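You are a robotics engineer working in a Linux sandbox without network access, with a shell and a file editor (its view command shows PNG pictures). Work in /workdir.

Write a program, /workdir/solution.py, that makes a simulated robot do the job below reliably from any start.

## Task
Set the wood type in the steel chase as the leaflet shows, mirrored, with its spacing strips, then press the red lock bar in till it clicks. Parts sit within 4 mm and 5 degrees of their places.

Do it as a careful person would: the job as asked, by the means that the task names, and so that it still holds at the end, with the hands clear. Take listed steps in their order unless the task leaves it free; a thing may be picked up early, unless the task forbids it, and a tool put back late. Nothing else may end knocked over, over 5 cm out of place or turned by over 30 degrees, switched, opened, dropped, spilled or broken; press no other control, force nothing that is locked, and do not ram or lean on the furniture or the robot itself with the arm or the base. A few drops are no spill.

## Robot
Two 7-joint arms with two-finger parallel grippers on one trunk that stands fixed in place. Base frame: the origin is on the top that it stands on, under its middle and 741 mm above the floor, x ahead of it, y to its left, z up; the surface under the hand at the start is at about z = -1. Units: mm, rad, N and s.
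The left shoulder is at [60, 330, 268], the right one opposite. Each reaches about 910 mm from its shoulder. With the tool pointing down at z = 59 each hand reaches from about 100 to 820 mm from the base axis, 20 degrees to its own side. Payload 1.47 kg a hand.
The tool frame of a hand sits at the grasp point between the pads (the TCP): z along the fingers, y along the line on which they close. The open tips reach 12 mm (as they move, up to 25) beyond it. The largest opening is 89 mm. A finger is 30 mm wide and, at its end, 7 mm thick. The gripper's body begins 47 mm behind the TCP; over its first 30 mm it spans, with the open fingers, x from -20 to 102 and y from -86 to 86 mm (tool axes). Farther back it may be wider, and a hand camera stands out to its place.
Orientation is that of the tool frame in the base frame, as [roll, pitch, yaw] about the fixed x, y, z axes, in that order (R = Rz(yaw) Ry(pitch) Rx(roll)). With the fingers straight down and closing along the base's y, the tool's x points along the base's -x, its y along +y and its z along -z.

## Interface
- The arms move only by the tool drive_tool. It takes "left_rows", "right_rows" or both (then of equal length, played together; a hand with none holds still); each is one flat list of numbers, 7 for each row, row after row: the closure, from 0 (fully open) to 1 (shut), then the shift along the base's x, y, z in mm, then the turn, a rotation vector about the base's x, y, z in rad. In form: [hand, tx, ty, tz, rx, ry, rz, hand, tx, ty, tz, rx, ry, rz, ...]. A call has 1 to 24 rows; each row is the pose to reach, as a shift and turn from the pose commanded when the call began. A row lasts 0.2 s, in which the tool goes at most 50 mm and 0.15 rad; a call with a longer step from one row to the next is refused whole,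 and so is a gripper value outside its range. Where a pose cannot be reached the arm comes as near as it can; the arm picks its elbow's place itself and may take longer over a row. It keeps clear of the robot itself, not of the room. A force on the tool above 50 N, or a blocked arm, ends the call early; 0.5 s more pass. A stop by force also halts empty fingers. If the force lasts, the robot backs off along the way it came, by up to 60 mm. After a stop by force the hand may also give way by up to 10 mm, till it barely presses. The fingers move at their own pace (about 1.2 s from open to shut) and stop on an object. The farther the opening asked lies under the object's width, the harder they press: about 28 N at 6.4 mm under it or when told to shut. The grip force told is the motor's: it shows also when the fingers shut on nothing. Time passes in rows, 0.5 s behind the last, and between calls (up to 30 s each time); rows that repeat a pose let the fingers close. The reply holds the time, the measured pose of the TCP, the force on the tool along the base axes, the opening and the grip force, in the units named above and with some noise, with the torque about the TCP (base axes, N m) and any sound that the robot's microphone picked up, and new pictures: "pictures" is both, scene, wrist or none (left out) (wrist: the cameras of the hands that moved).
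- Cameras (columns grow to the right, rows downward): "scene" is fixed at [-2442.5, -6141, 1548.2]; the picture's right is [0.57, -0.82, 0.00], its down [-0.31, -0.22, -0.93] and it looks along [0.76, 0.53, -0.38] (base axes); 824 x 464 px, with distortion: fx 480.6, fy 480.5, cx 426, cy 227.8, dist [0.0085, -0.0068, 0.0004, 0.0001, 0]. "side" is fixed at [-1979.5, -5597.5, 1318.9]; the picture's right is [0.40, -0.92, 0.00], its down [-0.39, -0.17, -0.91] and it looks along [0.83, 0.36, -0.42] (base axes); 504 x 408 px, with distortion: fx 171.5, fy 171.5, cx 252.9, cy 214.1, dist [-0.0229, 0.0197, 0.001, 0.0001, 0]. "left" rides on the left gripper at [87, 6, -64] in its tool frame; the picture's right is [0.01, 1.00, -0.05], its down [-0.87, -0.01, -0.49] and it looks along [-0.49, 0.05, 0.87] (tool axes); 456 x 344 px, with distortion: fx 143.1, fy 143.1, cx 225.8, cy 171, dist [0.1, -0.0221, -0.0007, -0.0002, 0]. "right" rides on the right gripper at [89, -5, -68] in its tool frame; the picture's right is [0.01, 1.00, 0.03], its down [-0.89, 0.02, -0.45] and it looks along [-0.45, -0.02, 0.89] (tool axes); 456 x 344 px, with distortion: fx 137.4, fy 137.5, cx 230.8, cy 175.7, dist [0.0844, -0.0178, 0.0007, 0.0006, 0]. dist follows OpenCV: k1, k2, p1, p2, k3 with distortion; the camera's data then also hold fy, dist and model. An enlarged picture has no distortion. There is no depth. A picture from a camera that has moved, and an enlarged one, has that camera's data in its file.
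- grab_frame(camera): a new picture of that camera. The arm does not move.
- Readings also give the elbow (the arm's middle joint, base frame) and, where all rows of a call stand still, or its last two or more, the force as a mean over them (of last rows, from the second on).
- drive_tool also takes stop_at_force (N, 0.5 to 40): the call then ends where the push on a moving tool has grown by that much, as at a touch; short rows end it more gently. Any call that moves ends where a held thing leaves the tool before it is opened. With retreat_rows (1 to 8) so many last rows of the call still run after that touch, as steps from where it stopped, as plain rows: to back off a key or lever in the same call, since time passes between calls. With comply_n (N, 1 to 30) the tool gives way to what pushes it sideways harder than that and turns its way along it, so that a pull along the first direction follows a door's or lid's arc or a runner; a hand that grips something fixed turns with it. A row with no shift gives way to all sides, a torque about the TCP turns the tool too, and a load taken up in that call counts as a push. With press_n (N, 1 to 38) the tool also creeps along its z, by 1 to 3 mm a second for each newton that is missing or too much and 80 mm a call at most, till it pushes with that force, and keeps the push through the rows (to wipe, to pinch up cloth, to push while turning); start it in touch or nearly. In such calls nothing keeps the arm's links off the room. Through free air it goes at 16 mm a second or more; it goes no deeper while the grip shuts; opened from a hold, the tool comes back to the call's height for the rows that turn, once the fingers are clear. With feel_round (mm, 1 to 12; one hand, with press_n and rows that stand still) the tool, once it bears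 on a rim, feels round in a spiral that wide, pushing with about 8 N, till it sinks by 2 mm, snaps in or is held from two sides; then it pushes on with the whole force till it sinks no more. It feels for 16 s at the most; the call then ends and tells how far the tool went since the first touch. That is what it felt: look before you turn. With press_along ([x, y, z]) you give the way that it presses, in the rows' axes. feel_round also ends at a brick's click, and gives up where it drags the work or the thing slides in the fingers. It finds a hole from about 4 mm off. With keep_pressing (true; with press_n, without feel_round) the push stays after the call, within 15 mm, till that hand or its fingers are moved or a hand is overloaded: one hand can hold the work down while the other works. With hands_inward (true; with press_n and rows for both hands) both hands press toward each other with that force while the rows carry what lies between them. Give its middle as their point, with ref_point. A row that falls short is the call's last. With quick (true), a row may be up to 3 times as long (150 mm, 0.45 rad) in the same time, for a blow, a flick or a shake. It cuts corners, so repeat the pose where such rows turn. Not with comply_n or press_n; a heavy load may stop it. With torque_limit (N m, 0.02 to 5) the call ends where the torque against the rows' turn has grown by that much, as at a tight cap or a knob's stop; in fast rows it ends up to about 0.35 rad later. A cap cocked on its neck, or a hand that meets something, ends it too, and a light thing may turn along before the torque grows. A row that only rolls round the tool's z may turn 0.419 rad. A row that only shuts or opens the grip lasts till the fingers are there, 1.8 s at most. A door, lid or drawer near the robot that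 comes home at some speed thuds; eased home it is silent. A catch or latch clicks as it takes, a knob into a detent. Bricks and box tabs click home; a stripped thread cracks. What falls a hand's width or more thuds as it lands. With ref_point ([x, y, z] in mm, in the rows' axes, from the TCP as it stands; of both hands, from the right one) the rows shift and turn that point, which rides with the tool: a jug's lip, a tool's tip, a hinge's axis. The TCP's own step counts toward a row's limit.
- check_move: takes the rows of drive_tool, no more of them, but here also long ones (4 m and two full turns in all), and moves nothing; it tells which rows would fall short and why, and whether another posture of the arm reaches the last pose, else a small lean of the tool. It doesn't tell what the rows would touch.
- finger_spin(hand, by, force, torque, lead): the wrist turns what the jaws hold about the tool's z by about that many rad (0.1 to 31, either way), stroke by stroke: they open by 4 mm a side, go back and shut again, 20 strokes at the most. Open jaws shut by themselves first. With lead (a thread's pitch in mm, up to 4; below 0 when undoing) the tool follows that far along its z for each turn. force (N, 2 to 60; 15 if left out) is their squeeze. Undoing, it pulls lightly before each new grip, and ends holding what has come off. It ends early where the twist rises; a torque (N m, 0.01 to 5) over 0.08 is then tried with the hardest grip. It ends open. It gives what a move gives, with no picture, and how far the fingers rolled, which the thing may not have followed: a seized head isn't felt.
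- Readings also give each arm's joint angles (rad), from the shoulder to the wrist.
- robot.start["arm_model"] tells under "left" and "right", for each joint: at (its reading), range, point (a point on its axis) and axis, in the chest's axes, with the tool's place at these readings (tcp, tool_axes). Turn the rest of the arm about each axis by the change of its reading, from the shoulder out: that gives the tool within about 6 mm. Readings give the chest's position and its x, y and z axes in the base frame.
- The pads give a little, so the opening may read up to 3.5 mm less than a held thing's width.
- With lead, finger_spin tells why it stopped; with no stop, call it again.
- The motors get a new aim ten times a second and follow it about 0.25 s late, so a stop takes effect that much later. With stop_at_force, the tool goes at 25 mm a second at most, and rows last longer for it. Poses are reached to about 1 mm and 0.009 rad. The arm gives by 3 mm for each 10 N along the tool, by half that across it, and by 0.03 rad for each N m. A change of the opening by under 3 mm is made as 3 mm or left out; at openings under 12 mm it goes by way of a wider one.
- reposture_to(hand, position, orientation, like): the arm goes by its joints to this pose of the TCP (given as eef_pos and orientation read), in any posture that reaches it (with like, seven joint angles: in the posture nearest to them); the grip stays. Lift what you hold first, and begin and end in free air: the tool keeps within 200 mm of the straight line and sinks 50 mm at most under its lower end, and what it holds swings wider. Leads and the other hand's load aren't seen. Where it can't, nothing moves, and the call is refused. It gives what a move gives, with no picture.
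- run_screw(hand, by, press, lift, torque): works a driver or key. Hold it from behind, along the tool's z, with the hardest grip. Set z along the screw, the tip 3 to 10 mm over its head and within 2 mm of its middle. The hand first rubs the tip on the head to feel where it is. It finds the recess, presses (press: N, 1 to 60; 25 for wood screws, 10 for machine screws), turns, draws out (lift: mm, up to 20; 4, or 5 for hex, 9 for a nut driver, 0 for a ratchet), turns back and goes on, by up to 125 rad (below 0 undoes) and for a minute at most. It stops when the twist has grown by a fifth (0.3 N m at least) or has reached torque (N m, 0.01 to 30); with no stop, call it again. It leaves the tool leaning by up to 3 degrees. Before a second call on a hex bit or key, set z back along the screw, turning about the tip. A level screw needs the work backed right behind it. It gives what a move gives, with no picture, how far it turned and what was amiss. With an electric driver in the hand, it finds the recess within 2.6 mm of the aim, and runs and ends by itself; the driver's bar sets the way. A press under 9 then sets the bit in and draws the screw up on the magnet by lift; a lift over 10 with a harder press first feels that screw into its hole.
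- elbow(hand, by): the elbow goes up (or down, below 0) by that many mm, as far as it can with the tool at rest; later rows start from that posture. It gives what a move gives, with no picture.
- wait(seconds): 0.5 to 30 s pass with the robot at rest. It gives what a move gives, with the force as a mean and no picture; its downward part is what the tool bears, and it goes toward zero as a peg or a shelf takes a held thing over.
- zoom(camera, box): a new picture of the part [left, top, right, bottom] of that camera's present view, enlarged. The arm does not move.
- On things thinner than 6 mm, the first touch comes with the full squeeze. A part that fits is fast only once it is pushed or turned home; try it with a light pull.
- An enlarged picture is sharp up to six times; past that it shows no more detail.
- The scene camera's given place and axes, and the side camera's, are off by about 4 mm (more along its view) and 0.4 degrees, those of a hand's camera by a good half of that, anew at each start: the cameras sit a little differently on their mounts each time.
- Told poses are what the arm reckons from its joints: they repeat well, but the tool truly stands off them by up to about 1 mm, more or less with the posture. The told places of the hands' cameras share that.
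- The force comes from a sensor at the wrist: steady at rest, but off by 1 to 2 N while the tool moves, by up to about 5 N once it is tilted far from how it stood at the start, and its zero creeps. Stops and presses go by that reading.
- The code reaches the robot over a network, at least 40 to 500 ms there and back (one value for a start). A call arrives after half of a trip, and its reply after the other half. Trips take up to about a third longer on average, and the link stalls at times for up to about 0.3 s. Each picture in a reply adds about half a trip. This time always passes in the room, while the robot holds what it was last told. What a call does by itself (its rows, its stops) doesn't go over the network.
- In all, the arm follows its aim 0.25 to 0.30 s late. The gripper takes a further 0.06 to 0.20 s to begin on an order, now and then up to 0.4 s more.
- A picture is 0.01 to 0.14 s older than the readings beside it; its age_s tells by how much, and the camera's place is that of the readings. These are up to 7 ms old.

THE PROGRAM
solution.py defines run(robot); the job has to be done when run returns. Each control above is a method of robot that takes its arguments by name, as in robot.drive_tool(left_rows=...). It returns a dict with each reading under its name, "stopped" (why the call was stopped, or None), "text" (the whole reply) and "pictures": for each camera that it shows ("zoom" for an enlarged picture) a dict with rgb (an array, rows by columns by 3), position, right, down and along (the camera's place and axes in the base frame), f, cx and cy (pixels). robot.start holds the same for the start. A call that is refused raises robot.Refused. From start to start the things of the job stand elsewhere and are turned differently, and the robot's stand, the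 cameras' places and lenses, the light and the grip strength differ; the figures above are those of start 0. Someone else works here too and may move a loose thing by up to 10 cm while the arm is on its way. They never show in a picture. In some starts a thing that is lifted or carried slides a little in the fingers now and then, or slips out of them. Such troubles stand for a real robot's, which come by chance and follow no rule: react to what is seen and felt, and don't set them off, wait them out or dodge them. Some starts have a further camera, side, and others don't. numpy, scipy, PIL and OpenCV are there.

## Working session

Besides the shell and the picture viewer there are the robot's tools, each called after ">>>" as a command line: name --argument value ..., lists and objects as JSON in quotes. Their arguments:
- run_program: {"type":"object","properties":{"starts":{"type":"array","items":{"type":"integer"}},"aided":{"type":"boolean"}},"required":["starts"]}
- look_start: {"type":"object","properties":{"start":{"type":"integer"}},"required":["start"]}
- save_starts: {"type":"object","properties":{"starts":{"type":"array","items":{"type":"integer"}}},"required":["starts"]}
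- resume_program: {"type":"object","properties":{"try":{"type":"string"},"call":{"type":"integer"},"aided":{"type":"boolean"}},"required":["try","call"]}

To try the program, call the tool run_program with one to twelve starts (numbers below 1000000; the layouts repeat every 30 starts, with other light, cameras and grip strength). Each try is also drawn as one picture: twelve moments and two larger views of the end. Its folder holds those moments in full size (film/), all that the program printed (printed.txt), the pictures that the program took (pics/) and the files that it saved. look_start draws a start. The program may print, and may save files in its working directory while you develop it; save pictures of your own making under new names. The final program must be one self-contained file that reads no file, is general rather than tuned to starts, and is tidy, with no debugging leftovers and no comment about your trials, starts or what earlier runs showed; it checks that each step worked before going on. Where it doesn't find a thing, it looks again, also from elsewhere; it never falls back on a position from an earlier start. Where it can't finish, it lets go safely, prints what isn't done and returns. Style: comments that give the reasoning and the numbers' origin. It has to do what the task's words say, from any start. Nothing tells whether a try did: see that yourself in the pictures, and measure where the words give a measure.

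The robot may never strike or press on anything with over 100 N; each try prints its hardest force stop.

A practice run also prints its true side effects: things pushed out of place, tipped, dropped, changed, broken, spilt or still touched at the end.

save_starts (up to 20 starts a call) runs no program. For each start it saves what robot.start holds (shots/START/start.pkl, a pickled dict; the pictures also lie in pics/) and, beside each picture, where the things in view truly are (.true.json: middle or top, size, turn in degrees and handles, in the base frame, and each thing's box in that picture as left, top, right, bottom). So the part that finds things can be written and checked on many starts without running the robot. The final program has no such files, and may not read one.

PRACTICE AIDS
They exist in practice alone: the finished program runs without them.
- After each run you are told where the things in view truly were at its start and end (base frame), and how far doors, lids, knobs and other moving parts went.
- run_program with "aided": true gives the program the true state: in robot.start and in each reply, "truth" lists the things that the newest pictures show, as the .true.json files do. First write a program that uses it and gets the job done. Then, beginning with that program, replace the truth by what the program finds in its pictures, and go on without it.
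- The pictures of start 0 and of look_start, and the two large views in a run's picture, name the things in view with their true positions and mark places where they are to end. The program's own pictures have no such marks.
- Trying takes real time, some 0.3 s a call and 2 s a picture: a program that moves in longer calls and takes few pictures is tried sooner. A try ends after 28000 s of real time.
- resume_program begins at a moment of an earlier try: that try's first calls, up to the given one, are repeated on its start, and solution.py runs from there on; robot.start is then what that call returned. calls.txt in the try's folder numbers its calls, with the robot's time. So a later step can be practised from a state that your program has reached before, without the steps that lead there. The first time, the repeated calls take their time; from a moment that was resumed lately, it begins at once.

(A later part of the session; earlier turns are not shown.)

```bash
cd /workdir && ls && wc -l src/*.py && cat src/10_geometry.py src/20_things.py
```

```text
dev
pics
runs
shots
solution.py
src
start0
view
  102 src/10_geometry.py
  202 src/20_things.py
  288 src/30_vision.py
  241 src/40_arm.py
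  396 src/50_bench.py
  473 src/60_job.py
 1702 total
import itertools
from contextlib import suppress
from functools import partial

import cv2
import numpy as np
from scipy.spatial.transform import Rotation


class Trouble(Exception):
    """A step did not work; the caller looks again and tries anew."""


class GiveUp(Exception):
    """The job cannot be finished."""


# --------------------------------------------------------------------------------------
# Poses are 4 x 4 matrices; lengths are in mm, angles in rad.
# --------------------------------------------------------------------------------------

def pose(x=0.0, y=0.0, z=0.0, rx=0.0, ry=0.0, rz=0.0):
    """The pose with this origin and this rotation vector."""
    matrix = np.eye(4)
    matrix[:3, :3] = cv2.Rodrigues(np.array([rx, ry, rz], float))[0]
    matrix[:3, 3] = x, y, z
    return matrix


def apply(matrix, points):
    return np.asarray(points, float) @ matrix[:3, :3].T + matrix[:3, 3]


def rotvec(matrix):
    return Rotation.from_matrix(matrix[..., :3, :3]).as_rotvec()


def yaw_of(matrix):
    return np.arctan2(matrix[1, 0], matrix[0, 0])


def lean_of(matrix):
    """The angle between a pose's z axis and straight up."""
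    return np.arccos(np.clip(matrix[2, 2], -1, 1))


def apart(a, b):
    """The level distance between two poses."""
    return np.hypot(*(a[:2, 3] - b[:2, 3]))


def angle_between(a, b):
    return norm(rotvec(inv(a) @ b))


def wrap(angle):
    return (angle + np.pi) % (2 * np.pi) - np.pi


inv = np.linalg.inv
norm = np.linalg.norm
UP = np.array([0.0, 0.0, 1.0])
DOWN = pose(rx=np.pi)  # the tool with its fingers down and its camera toward +x


def raised(matrix, height):
    return pose(z=height) @ matrix


def box(frame, low, high, rounding=0.0):
    """A solid between two corners given in frame, as (pose of its middle, half sizes,
    radius of its upright edges)."""
    low, high = np.array(low, float), np.array(high, float)
    return frame @ pose(*(low + high) / 2), np.abs(high - low) / 2, rounding


def drum(frame, radius, height):
    return box(frame, (-radius, -radius, -10), (radius, radius, height), radius)


def box_distance(points, solid):
    """The distance of points from a box; below zero inside it."""
    frame, half, rounding = solid
    x, y, z = np.moveaxis(np.abs(apply(inv(frame), points)) - half + [rounding, rounding, 0], -1, 0)

    def corner(a, b):
        return np.hypot(np.maximum(a, 0), np.maximum(b, 0)) + np.minimum(np.maximum(a, b), 0)

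    return corner(corner(x, y) - rounding, z)


def hidden(eye, points, solids):
    """Which points have one of the boxes between them and the eye."""
    result = np.zeros(len(points), bool)
    for frame, half, _ in solids:
        start = apply(inv(frame), eye)
        ray = apply(inv(frame), points) - start + 1e-9
        a, b = (-half - start) / ray, (half - start) / ray
        enter, leave = np.minimum(a, b).max(1), np.maximum(a, b).min(1)
        result |= (enter < leave) & (leave > 0) & (enter < 1 - 2.0 / norm(ray, axis=1))
    return result



# --------------------------------------------------------------------------------------
# The things. Sizes and outlines were measured in enlarged pictures. A thing's frame has
# its origin in the middle of its foot, with x to the right and y up as the leaflet's
# view "from above" shows it.
# --------------------------------------------------------------------------------------

# Weights of red, green and blue that are high inside an outline. The coloured ones add
# up to zero, so that shadows on the grey table make no edges. GREY is lighter or darker.
WOOD, NAVY, GREEN, RED = (1, 0, -1), (-1, 0, 1), (-1, 1, 0), (1, -1, 0)
BLACK, WHITE, SHEET, GREY = (-1, 0, 0), (0.3, 0.4, 0.3), (0, 0.3, 0.7), (1 / 3,) * 3

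# The corners of the mirrored letter faces, as x y pairs; a hole follows after a bar.
FACES = {
    "A": (40, "-4.3 18.5 -17.3 -18.5 -10.1 -18.5 -6.8 -9 6.7 -9 10 -18.5 17.2 -18.5 4.2 18.5"
              "| 0 12 5 -3.3 -5 -3.3"),
    "C": (28, "0 18.4 -5.5 17.1 -9.2 13.3 -11 8.6 -7 6.7 -4.5 10.9 -.5 12.6 3.6 10.8 6.2 4.5 6.2 -4.5 3.6 -10.8 "
              "-.5 -12.6 -4.5 -10.9 -7 -6.1 -11 -8.3 -9.2 -13.3 -5.5 -17.1 0 -18.4 5.2 -16.8 9.2 -11.8 "
              "11.2 -4 11.2 4 9.2 11.8 5.2 16.8"),
    "E": (24, "-8.8 18.5 -8.8 12.4 4.5 12.4 4.5 3 -7.8 3 -7.8 -2.8 4.5 -2.8 4.5 -12.4 -9.4 -12.4 -9.4 -18.5 "
              "9.4 -18.5 9.4 18.5"),
    "K": (34, "-13.2 18.5 -.4 2.8 -14.3 -18.5 -6.9 -18.5 4.2 -1.6 8.1 -5.8 8.1 -18.5 14.4 -18.5 14.4 18.5 "
              "8.1 18.5 8.1 2 -6 18.5"),
    "R": (32, "-2.5 18.5 -7.3 17 -10.8 13 -11.9 8 -10.6 1.5 -5.9 -3.2 -13.4 -18.5 -6.8 -18.5 .2 -4.4 7.4 -4.4 "
              "7.4 -18.5 13.4 -18.5 13.4 18.5 | 7.4 12.5 7.4 1.4 -1.8 1.4 -4.8 3.4 -5.9 7 -4.8 10.7 -1.6 12.5"),
    "T": (26, "-10.5 18.5 -10.5 12.4 -2.5 12.4 -2.5 -18.5 2.5 -18.5 2.5 12.4 10.5 12.4 10.5 18.5"),
    "U": (30, "-12.5 18.5 -12.5 -6 -11 -12 -7.2 -16.4 -2.5 -18.4 2.5 -18.4 7.2 -16.4 11 -12 12.5 -6 12.5 18.5 "
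              "6.5 18.5 6.4 -6 4.6 -10.6 1.7 -12.4 -1.7 -12.4 -4.6 -10.6 -6.4 -6 -6.5 18.5"),
    "W": (44, "-19.3 18.5 -11.9 -18.5 -5.1 -18.5 0 8.5 5.1 -18.5 11.9 -18.5 19.3 18.5 13.4 18.5 8.4 -9.5 "
              "3.1 18.5 -3.1 18.5 -8.4 -9.5 -13.4 18.5"),
    "Y": (36, "-15.2 18.5 -3.5 -3.4 -3.5 -18.5 3.5 -18.5 3.5 -3.4 15.2 18.5 8.3 18.5 0 3 -8.3 18.5"),
}


def rectangle(x0, y0, x1, y1):
    return np.array([(x0, y0), (x1, y0), (x1, y1), (x0, y1)], float)


def ring(count, radius):
    angles = np.arange(count) * 2 * np.pi / count
    return np.c_[np.cos(angles), np.sin(angles)] * radius


# An outline is a list of points on edges. Each edge parts two faces, of which the first
# looks outward; feature numbers tell the sides of a body from what is on top of it (0).
OUTLINE = np.dtype([("point", float, 3), ("along", float, 3), ("faces", float, (2, 3)),
                    ("tint", float, 3), ("feature", int)])


def shape(corners, foot, top, tint, features=0):
    """The outline of a raised or painted shape that lies to the left of its sides."""
    corners = np.pad(np.array(corners, float), ((0, 0), (0, 3 - len(corners[0]))))
    rows = []
    for a, b, (low, feature, _) in zip(corners, np.roll(corners, -1, 0), np.broadcast(foot, features, corners[:, 0])):
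        length = norm(b - a)
        along = (b - a) / length
        for point in np.linspace(a, b, 2 + max(1, round(min(length / 2, 8 + length / 8))))[1:-1]:
            rows += [(point + z * UP, along, (np.cross(along, UP), side * UP), tint, feature)
                     for z, side in ((top, 1), (low, -1))]
    return np.array(rows, OUTLINE)


def body(width, depth, height, tint, foot=0.0):
    """The outline of a block, with its upright edges."""
    corners = rectangle(-width / 2, -depth / 2, width / 2, depth / 2)
    uprights = [((x, y, z), UP, ((np.sign(x), 0, 0), (0, np.sign(y), 0)), tint, 5)
                for x, y in corners for z in np.arange(4, height - 1, 2.5)]
    return np.r_[shape(corners, foot, height, tint, (1, 2, 3, 4)), np.array(uprights, OUTLINE)]


def moved(outline, where):
    outline = outline.copy()
    outline["point"] = apply(where, outline["point"])
    for field in ("along", "faces"):
        outline[field] = outline[field] @ where[:3, :3].T
    return outline


def silhouette(outline, eye):
    """The part of an outline that shows from an eye, given in the same frame: the edges
    with just one face toward it, unless they are seen too much from their end or side."""
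    view = eye - outline["point"]
    view /= norm(view, axis=1, keepdims=True)
    facing = np.einsum("nij,nj->ni", outline["faces"], view) > 0
    from_above = (np.cross(outline["faces"][:, 0], outline["along"]) * view).sum(1) > 0.3
    return outline[(facing[:, 0] != facing[:, 1]) & (np.abs((outline["along"] * view).sum(1)) < 0.9)
                   & ((outline["feature"] > 0) | from_above)]


class Kind:
    """A sort of thing. It looks the same after a turn by period. It is searched for by its
    key, the level top edges of its first shape, which is about twice grain wide."""

    def __init__(self, name, size, period, grain, first, *others):
        self.name, self.size, self.period, self.grain = name, np.array(size, float), period, grain
        self.first, self.outline = first, np.concatenate([first, *others])
        self.key = first[(first["faces"][:, 1, 2] > 0) & (first["point"][:, 2] == first["point"][0, 2])]
        self.key_middle = pose(*self.key["point"][:, :2].mean(0), first["point"][:2, 2].mean())
        self.middle = pose(z=size[2] / 2)

    def stands(self):
        """The faces that it can lie on, foot first: a frame in the middle of each, with z
        up, and the size along that frame's axes. Long parts don't stand on end."""
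        size = self.size - [0, 0, 9 * (self.name == "lock bar")]  # less the handle
        for x, y in [(0, 0), (1, 0), (-1, 0), (2, 0)] + [(0, 1), (0, -1)] * (self.name in TYPE):
            turn = pose(0, 0, size[2] / 2, x * np.pi / 2, y * np.pi / 2)
            turned = np.abs(size @ turn[:3, :3]).round()
            yield turn @ pose(z=-turned[2] / 2), turned


def make_kinds():
    # Type is 42 deep, with a body 21 high and a face that stands 2 higher.
    for name, (width, face) in FACES.items():
        face = np.concatenate([shape(np.array(text.split(), float).reshape(-1, 2), 21, 23, NAVY)
                               for text in face.split("|")])
        yield Kind(name, (width, 42, 23), 2 * np.pi, 2, face, body(width, 42, 21, WOOD))
    star = ring(16, np.tile([[1], [0.46]], (8, 1))) * [13.5, 17.5]
    yield Kind("star", (32, 42, 23), np.pi, 2, shape(star, 21, 23, RED), body(32, 42, 21, GREY))
    yield Kind("green strip", (149, 20, 12), np.pi, 7, body(149, 20, 12, GREEN))
    yield Kind("brown strip", (158, 20, 12), np.pi, 7, body(158, 20, 12, WOOD))
    # The lock bar's long lower edges are chamfered, and its handle stands off the middle.
    yield Kind("lock bar", (158, 24, 21), 2 * np.pi, 7, body(158, 24, 12, RED, (2.8, 0, 2.8, 0)),
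               shape(rectangle(-20, -9, 20, 1), 12, 21, BLACK))
    # The dark steel has faint edges; the red band on the bed and the red label are sharp.
    yield Kind("chase", (212, 182, 16), 2 * np.pi, 5,
               shape(rectangle(-66, -71.5, 86, -53.5), 4.2, 4.2, RED, (1, 2, 3, 4)),
               shape(rectangle(-15.2, -87.7, 35.2, -77.3), 16.2, 16.2, RED))
    # What stands about: an A3 sheet that leans back, tins with a white disc, a pad of paper.
    sheet = [(-210, -96, 0), (210, -96, 0), (210, 56, 265), (-210, 56, 265)]
    yield Kind("leaflet", (420, 193, 265), 2 * np.pi, 7, shape(sheet, 0, 0, SHEET, (1, 2, 3, 4)))
    yield Kind("tin", (82, 82, 60), 0.1, 4, shape(ring(24, 32.3), 60, 60, WHITE))
    yield Kind("proof pad", (210, 148, 12), np.pi, 7, body(210, 148, 12, WHITE))


KINDS = {kind.name: kind for kind in make_kinds()}
TYPE = [*FACES, "star"]
BYSTANDERS = ["leaflet", "tin", "tin", "proof pad", "A", "T"]
BED, RIM = 4.0, 16.0  # the heights of the chase's bed and walls; it is 180 x 150 inside


class Thing:
    """Something on the table. where is None for as long as it has to be looked for."""

    def __init__(self, name):
        self.name, self.kind = name, KINDS[name]
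        self.where = None
        self.confirmed = False  # a search has just found it where a single view had not

    def is_confirmed(self):
        """A confirmation counts once."""
        confirmed, self.confirmed = self.confirmed, False
        return confirmed

    def corners(self, margin=0.0):
        half = self.kind.size / 2
        return np.array(list(itertools.product((-1, 1), repeat=3))) * (half + [margin, margin, 0]) + [0, 0, half[2]]

    def solids(self):
        x, y, z = self.kind.size / [2, 2, 1]
        if self.name == "chase":
            return [box(self.where, (-x, -y, 0), (x, y, BED)),
                    *(box(self.where, (s * 90, -y, 0), (s * x, y, RIM)) for s in (-1, 1)),
                    *(box(self.where, (-x, s * 75, 0), (x, s * y, RIM)) for s in (-1, 1))]
        if self.name == "leaflet":  # the foot, and the sheet with the struts behind it
            return [box(self.where, (-x, -y, 0), (x, y, 4)),
                    box(self.where @ pose(y=-y, rx=-0.52), (-x, 0, 0), (x, 70, 306))]
        if self.name == "lock bar":
            return [box(self.where, (-x, -y, 0), (x, y, 12)), box(self.where, (-20, -10, 0), (20, 2, z))]
        if self.name in TYPE:  # the body; the thin face hides next to nothing
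            z -= 2
        return [box(self.where, (-x, -y, 0), (x, y, z), x if self.name == "tin" else 0)]

    def balls(self):
        """The long edges of a part as balls (x, y, z, radius), for keeping it clear."""
        x, y, z = self.kind.size / [2, 2, 1] - 4
        return np.array(list(itertools.product(np.linspace(-x, x, int(x / 9) + 2), (-y, y), (4, z), [4])))


class Slot:
    """A place in the chase, with all parts pushed to its left and top walls. That leaves
    2 mm of play at the end of each row and behind the lock bar."""

    def __init__(self, name, x, y, turn=0.0, free=(False, True)):
        self.name, self.seat = name, pose(x, y, BED, rz=turn)
        self.free = np.array(free)  # whether the bed is still bare to its right, and below it
        self.part = None  # the part that is meant for it
        self.offset = None  # its pose, seen from the seat, once it is set
        self.catches = self.pushes = 0  # how often the part has caught, and was pushed home


def leaflet_steps():
    """The slots in the leaflet's order: CURRY and WEEK with a star, read from the right."""
    yield Slot("green strip", -80, 0, np.pi / 2, free=(True, False))
    for top, row in ((75, "Y R R U C"), (13, "star K E E W")):
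        yield Slot("brown strip", 10, top - 10)
        left = -70
        for name in row.split():
            width = KINDS[name].size[0]
            yield Slot(name, left + width / 2, top - 41, free=(name != row[-1], True))
            left += width
    yield Slot("lock bar", 10, -61)
```

```bash
cd /workdir && cat src/30_vision.py
```

```text
# --------------------------------------------------------------------------------------
# Pictures, and fitting a thing's outlines to them
# --------------------------------------------------------------------------------------

def camera_pose(data):
    matrix = pose(*data["position"])
    axes = np.array([data["right"], data["down"], data["along"]]).T
    matrix[:3, :3] = Rotation.from_matrix(axes).as_matrix()
    return matrix


class Picture:
    """Enlarged tiles taken from one place, joined and white-balanced."""

    def __init__(self, tiles, arm):
        self.arm = arm
        self.told = camera_pose(tiles[-1])
        self.hand = hand_boxes(self.told @ inv(arm.mount), arm.gap)
        self.f = max(tile["f"] for tile in tiles)
        centres = [np.array([tile["cx"], tile["cy"]]) * self.f / tile["f"] for tile in tiles]
        self.centre = np.max(centres, 0)
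        size = np.max([np.array(tile["rgb"].shape[1::-1]) * self.f / tile["f"] - centre
                       for tile, centre in zip(tiles, centres)], 0) + self.centre
        size = tuple(np.round(size).astype(int).tolist())
        self.rgb = np.full((size[1], size[0], 3), np.nan, np.float32)
        for tile, centre in zip(tiles, centres):
            warp = np.c_[np.eye(2) * self.f / tile["f"], self.centre - centre]
            rgb = cv2.warpAffine(tile["rgb"].astype(np.float32), warp, size, borderValue=(np.nan,) * 3)
            new, old = np.isfinite(rgb[..., 0]), np.isfinite(self.rgb[..., 0])
            if (new & old).sum() > 100:  # each tile has an exposure of its own
                rgb *= (self.rgb[new & old].mean(0) + 1) / (rgb[new & old].mean(0) + 1)
            self.rgb[new] = rgb[new]
        # Table, chase, paper and robot are all grey, and they fill most of any picture.
        pixels = self.rgb[::4, ::4].reshape(-1, 3) + 1
        grey = pixels[(pixels.max(1) < 1.45 * pixels.min(1)) & (pixels.min(1) > 30) & (pixels.max(1) < 250)]
        if len(grey) > 100:
            self.rgb /= np.median(grey / grey.mean(1, keepdims=True), 0)
        light = self.rgb.mean(2)
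        self.light = cv2.blur(np.nan_to_num(light), (61, 61)) / (cv2.blur(np.float32(light >= 0), (61, 61)) + 1e-6)

    @property
    def camera(self):
        return self.told @ self.arm.mount_error

    def project(self, points):
        """Pixels of points, and the pixels that a millimetre takes there."""
        seen = apply(inv(self.camera), points)
        scale = self.f / np.maximum(seen[..., 2], 1.0)
        return seen[..., :2] * scale[..., None] + self.centre, scale

    def visible(self, outline, where, blockers):
        eye = self.camera[:3, 3]
        outline = silhouette(outline, apply(inv(where), eye))
        return outline[~hidden(eye, apply(where, outline["point"]), [*blockers, *self.hand])]

    def trace(self, outline, where):
        """An outline's pixels and scales, and its directions along and outward."""
        pixels, scale = self.project(apply(where, outline["point"]))
        along, outward = (self.project(apply(where, outline["point"] + 0.3 * way))[0] - pixels
                          for way in (outline["along"], outline["faces"][:, 0]))
        along /= norm(along, axis=1, keepdims=True) + 1e-9
        across = along[:, ::-1] * [1, -1]
        return pixels, scale, along, across * np.sign((outward * across).sum(1, keepdims=True))

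    def sample(self, pixels, image=None):
        """Colours at a grid of pixels; not a number outside the picture."""
        image = self.rgb if image is None else image
        if not pixels.size:
            return np.zeros(pixels.shape[:2] + image.shape[2:])
        pixels = np.clip(pixels, -9, 9000).astype(np.float32)
        return cv2.remap(image, pixels, None, cv2.INTER_LINEAR, borderValue=(np.nan,) * 3)

    def tinted(self, tint):
        """How much more of a tint there is at each pixel than in the grey around. A sheet fills
        its own surroundings, but is brighter than the exposure makes the table (about 110)."""
        if tuple(tint) == SHEET:
            return np.clip((self.rgb @ np.float32(tint) - 120) / 100, 0, 0.7)
        return np.clip((self.rgb @ np.float32(tint) - self.light * float(sum(tint))) / (self.light + 15), -0.5, 0.5)


class Edges:
    """Where a picture shows the outline of a thing that lies near a guessed pose."""

    def __init__(self, picture, outline, where, reach, glare):
        self.picture = picture
        pixels, scale, along, across = picture.trace(outline, where)
        spacing = np.maximum(reach * scale, 2.5) / 8
        line = pixels[:, None] + (np.arange(-12, 13) * spacing[:, None])[..., None] * across[:, None]
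        width = (np.maximum(0.5 * scale, 0.7)[:, None] * along)[:, None]
        rgb = np.mean([picture.sample(line + k * width) for k in (-1, -0.5, 0, 0.5, 1)], 0)
        seen = np.isfinite(rgb).all((1, 2))
        rgb = np.nan_to_num(rgb / (rgb.mean((1, 2), keepdims=True) + 15))
        change = (rgb[:, :-4] + rgb[:, 1:-3] - rgb[:, 3:-1] - rgb[:, 4:]) / 2
        # Where a top may glare white, a change of brightness counts a little as well.
        grey = np.where((outline["tint"] == GREY).all(1, keepdims=True), 1, 0.3 * glare)
        fall = np.maximum((change * outline["tint"][:, None]).sum(2), grey * np.abs(change.mean(2)))
        steps, rows = np.arange(-10, 11), np.arange(len(outline))[:, None]
        peak = 2 + np.argmax((fall * (1 - (steps / 12) ** 2))[:, 2:-2], 1)[:, None]
        weight = np.maximum(fall - 0.5 * fall[rows, peak], 0)
        hill = np.cumsum(weight == 0, 1)
        weight *= hill == hill[rows, peak]
        offset = weight @ steps / (weight.sum(1) + 1e-9) * spacing
        # Samples closer than the blur see only a part of an edge's contrast.
        strong = fall[rows, peak][:, 0] > 0.07 * np.minimum(spacing, 1)

        found = seen & strong
        self.features, self.counts = outline["feature"][found], np.bincount(outline["feature"][seen], minlength=6)
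        self.points, self.scale, self.across = outline["point"][found], scale[found], across[found]
        self.marks = (pixels + offset[:, None] * across)[found]

    def misses(self, where):
        """How far, in mm, the outline at this pose runs from the edges that were found."""
        pixels = self.picture.project(apply(where, self.points))[0]
        return ((pixels - self.marks) * self.across).sum(1) / self.scale

    def hits(self, where):
        return np.abs(self.misses(where)) < np.maximum(0.6, 0.9 / self.scale)


def adjust(pictures, outline, poses_for, spread, reaches, blockers=(), glare=False):
    """Fit unknowns, each expected within its spread of zero, so that the outline at the
    poses poses_for(unknowns) lies on the edges of the pictures. The search for edges
    narrows through reaches (mm); stray edges are weighted down."""
    spread = np.array(spread, float)
    x = np.zeros(len(spread))
    outlines = [picture.visible(outline, where, blockers) for picture, where in zip(pictures, poses_for(x))]
    for reach in reaches:
        edges = [Edges(*view, reach, glare) for view in zip(pictures, outlines, poses_for(x * spread))]

        def misses(y):
            return np.concatenate([e.misses(where) for e, where in zip(edges, poses_for(y * spread))])

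        base = misses(x)
        slopes = np.array([(misses(x + 0.01 * unit) - base) / 0.01 for unit in np.eye(len(x))]).T
        step = np.zeros(len(x))
        for width in (1, 0.5, 0.3, 0.2):
            weight = 4 / (1 + ((base + slopes @ step) / (width * reach)) ** 2)
            normal = slopes.T * weight
            step = np.linalg.solve(normal @ slopes + np.eye(len(x)), -normal @ base - x)
        x += step
    return x * spread, edges


FLAT = (5, 5, 0, 0, 0, 0.1)  # spreads of shift and turn for a thing that lies on a known level


class Fit:
    """The pose of a thing from pictures. score is the share of its visible outline that
    lies on an edge, weakest the same for the worst of its features, evidence the count of
    hits less misses, and seen the share of its outline that is in the best view."""

    def __init__(self, pictures, outline, guess, spread=FLAT, reaches=(5, 3, 1.5), blockers=(), glare=False):
        self.change, edges = adjust(pictures, outline, lambda x: [guess @ pose(*x)] * len(pictures),
                                    spread, reaches, blockers, glare)
        self.where = guess @ pose(*self.change)
        hits = sum(np.bincount(e.features[e.hits(self.where)], minlength=6) for e in edges)
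        counts = sum(e.counts for e in edges)
        self.evidence = 2 * hits.sum() - counts.sum()
        self.score = hits.sum() / max(counts.sum(), 20)
        self.weakest = (hits / np.maximum(counts, 1))[:5][counts[:5] >= 5].min(initial=self.score)
        self.seen = max(e.counts.sum() for e in edges) / (len(outline) / 2)
        # Wrong letters and wood grain reach a score of about 0.6, or miss a feature.
        self.worth = self.seen * max(self.score - 0.6, 0) / 0.4 * min(1, 0.2 + 2 * self.weakest)



def likely_places(pictures, kind, level, count):
    """Up to count poses at which the pictures, laid out as a map, are most like the key of
    a thing that lies on this level: tinted just inside its outline, and not just outside."""
    key, cell = moved(kind.key, inv(kind.key_middle)), 1.2 + kind.grain / 2.5
    eye = np.mean([picture.camera[:3, 3] for picture in pictures], 0)
    frame = pose(*eye[:2], level + kind.key_middle[2, 3], rz=yaw_of(pictures[0].camera))
    extent = 1.5 * eye[2] + max(apart(picture.camera, frame) for picture in pictures)
    steps = np.arange(-extent, extent, cell)
    grid = apply(frame, np.stack(np.meshgrid(steps, steps, 0), -1)[:, :, 0])
    maps = np.array([picture.sample(picture.project(grid)[0], picture.tinted(key["tint"][0]))
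                     for picture in pictures])
    # What stands above or below the level shifts from view to view, and fades in the sum.
    plan = np.nansum(maps, 0) / np.sqrt(np.maximum(np.isfinite(maps).sum(0), 1))
    plan = cv2.GaussianBlur(np.float32(plan), (0, 0), kind.grain / cell / 2)
    x, y, width, height = cv2.boundingRect(cv2.dilate(np.uint8(np.abs(plan) > 0.2), np.ones((7, 7))))
    if not width:
        return []
    plan, grid = plan[y:y + height, x:x + width], grid[y:y + height, x:x + width]

    radius = norm(key["point"], axis=1).max()
    size = int((radius + kind.grain) / cell) + 1
    turns = np.linspace(0, kind.period, int(kind.period * radius / (2.5 + kind.grain)) + 1, endpoint=False)
    answers = []
    for turn in turns:
        stencil = np.zeros((2 * size + 1,) * 2, np.float32)
        for sign in (1, -1):
            points = apply(pose(rz=turn), key["point"] - sign * kind.grain * key["faces"][:, 0])
            columns, rows = np.round(points[:, :2] / cell).astype(int).T + size
            np.add.at(stencil, (rows, columns), sign / len(key))
        answers.append(cv2.filter2D(plan, -1, stencil, borderType=cv2.BORDER_CONSTANT))
    answers = np.array(answers)
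    best = answers.max(0)
    peaks = sorted(zip(*np.nonzero((best > 0.08) & (best == cv2.dilate(best, np.ones((11, 11)))))),
                   key=lambda peak: -best[peak])
    # A key may not tell which way round its thing is.
    return [[pose(*grid[row, column], rz=turns[answers[:, row, column].argmax()] + yaw_of(frame) + half)
             @ inv(kind.key_middle) for half in np.arange(0, kind.period, np.pi)] for row, column in peaks[:count]]


def likely_poses(pictures, kind, seeds, place, solids):
    """Poses in any attitude at which the pictures are most like a part that has fallen near
    a place, outside the solids. Random poses are varied for as long as that makes their
    outlines more tinted inside and less outside. That finds the body; its 24 ways up
    and the seeds then compete in the same manner."""
    rng = np.random.default_rng(0)
    outline = moved(kind.outline[::3], inv(kind.middle))
    points, faces = outline["point"], outline["faces"]
    on_body = outline["feature"] > 0
    tints, which = np.unique(outline["tint"], axis=0, return_inverse=True)
    images = [cv2.GaussianBlur(np.dstack([picture.tinted(tint) for tint in tints[[0, -1]]]), (0, 0), 1.5)
              for picture in pictures]
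    inner = np.array(list(itertools.product((-1, 0, 1), repeat=3))) * (kind.size / 2 - 4)
    levers = np.sqrt((kind.size ** 2).sum() - kind.size ** 2) / 2

    def placed(poses, local):
        return local @ poses[:, :3, :3].transpose(0, 2, 1) + poses[:, None, :3, 3]

    def rate(poses, depth):
        outward = np.where(on_body[:, None], depth * faces.sum(1), kind.grain * faces[:, 0])
        sides = [placed(poses, points + sign * outward) for sign in (-1, 1)]
        total = 0
        for picture, image in zip(pictures, images):
            eyes = np.einsum("nji,nj->ni", poses[:, :3, :3], picture.camera[:3, 3] - poses[:, :3, 3])
            first, second = (eyes @ faces[:, i].T > (faces[:, i] * points).sum(1) for i in (0, 1))
            shows = (first != second) & (on_body | (eyes[:, 2:] > points[:, 2]))
            inside, outside = (picture.sample(picture.project(side)[0], image) for side in sides)
            step = np.nan_to_num(inside - outside)[:, np.arange(len(points)), which.ravel()]
            total += (np.where((outline["tint"] == GREY).all(1), np.abs(step), step) * shows).mean(1)
        inside = placed(poses, inner)
        sunk = np.min([box_distance(inside, solid) for solid in solids], 0) < 0
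        return total / len(pictures) - 0.2 * sunk.mean(1)

    def shaken(poses, shift, turn):
        changes = np.tile(np.eye(4), (len(poses), 1, 1))
        changes[:, :3, :3] = Rotation.from_rotvec(rng.normal(size=(len(poses), 3)) * turn).as_matrix()
        changes[:, :3, 3] = rng.normal(size=(len(poses), 3)) * shift
        return poses @ changes

    def best(poses, depth, count):
        rates = np.concatenate([rate(some, depth) for some in np.array_split(poses, len(poses) // 1000 + 1)])
        return poses[np.argsort(-rates)[:count]]

    def climb(poses, scatters):
        for scatter in scatters:
            sizes = np.tile(np.linspace(0, scatter, 30), len(poses))[:, None]
            trials = shaken(poses.repeat(30, 0), sizes, sizes / levers)
            poses = trials[rate(trials, 1 + scatter / 2).reshape(-1, 30).argmax(1) + 30 * np.arange(len(poses))]
        return poses

    poses = shaken(np.tile(raised(place, 22), (12000, 1, 1)), (55, 55, 8), (0, 0, 9))
    poses = shaken(shaken(poses, 0, (0, (25 / levers[1]) ** 2, 0)), 0, (9, 0, 0))  # long parts don't stand on end
    poses = best(climb(best(poses, 7, 40), (10, 10, 8, 6, 5, 4, 3)), 2, 2)
    ways = [found @ pose(0, 0, 0, *way) for found in poses for way in Rotation.create_group("O").as_rotvec()]
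    poses = climb(np.array(ways + [seed @ kind.middle for seed in seeds]), (5, 5, 4, 4, 3, 3, 2, 2, 1))
    return list(best(poses, 1.5, 8) @ inv(kind.middle))


def contrast(pictures, outline, poses):
    """For each pose, how much more tinted the pictures are 15 mm inside an outline than outside."""
    total = 0
    for picture in pictures:
        image = picture.tinted(outline["tint"][0])
        inside, outside = (picture.sample(picture.project([apply(where, outline["point"] + way * outline["faces"][:, 0])
                                                           for where in poses])[0], image) for way in (-15, 15))
        total += np.nansum(inside - outside, 1)
    return total


def sightings(pictures, kind, level):
    """Where things of a kind are seen, as (evidence, pose). Views that agree add up;
    a look-alike that isn't on the table seems to be elsewhere in each."""
    if kind.name == "leaflet":  # too large for one view, and its key is just like the table's edge
        poses = sum(likely_places(pictures, kind, level, 50), [pose()])
        best = poses[np.argmax(contrast(pictures, kind.outline[::2], poses))]
        candidates = [(picture, [best]) for picture in pictures]
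    else:
        candidates = [(picture, ways) for picture in pictures for ways in likely_places([picture], kind, level, 4)]
    fits = [max((Fit([picture], kind.outline, way, (5, 5, 2, 0, 0, 0.1), (2 * kind.grain, kind.grain, 2, 1.5))
                 for way in ways), key=lambda fit: fit.worth) for picture, ways in candidates]
    return [(fit.worth + sum(other.worth for other in fits if apart(fit.where, other.where) < 18), fit.where)
            for fit in fits if fit.worth > 0]
```

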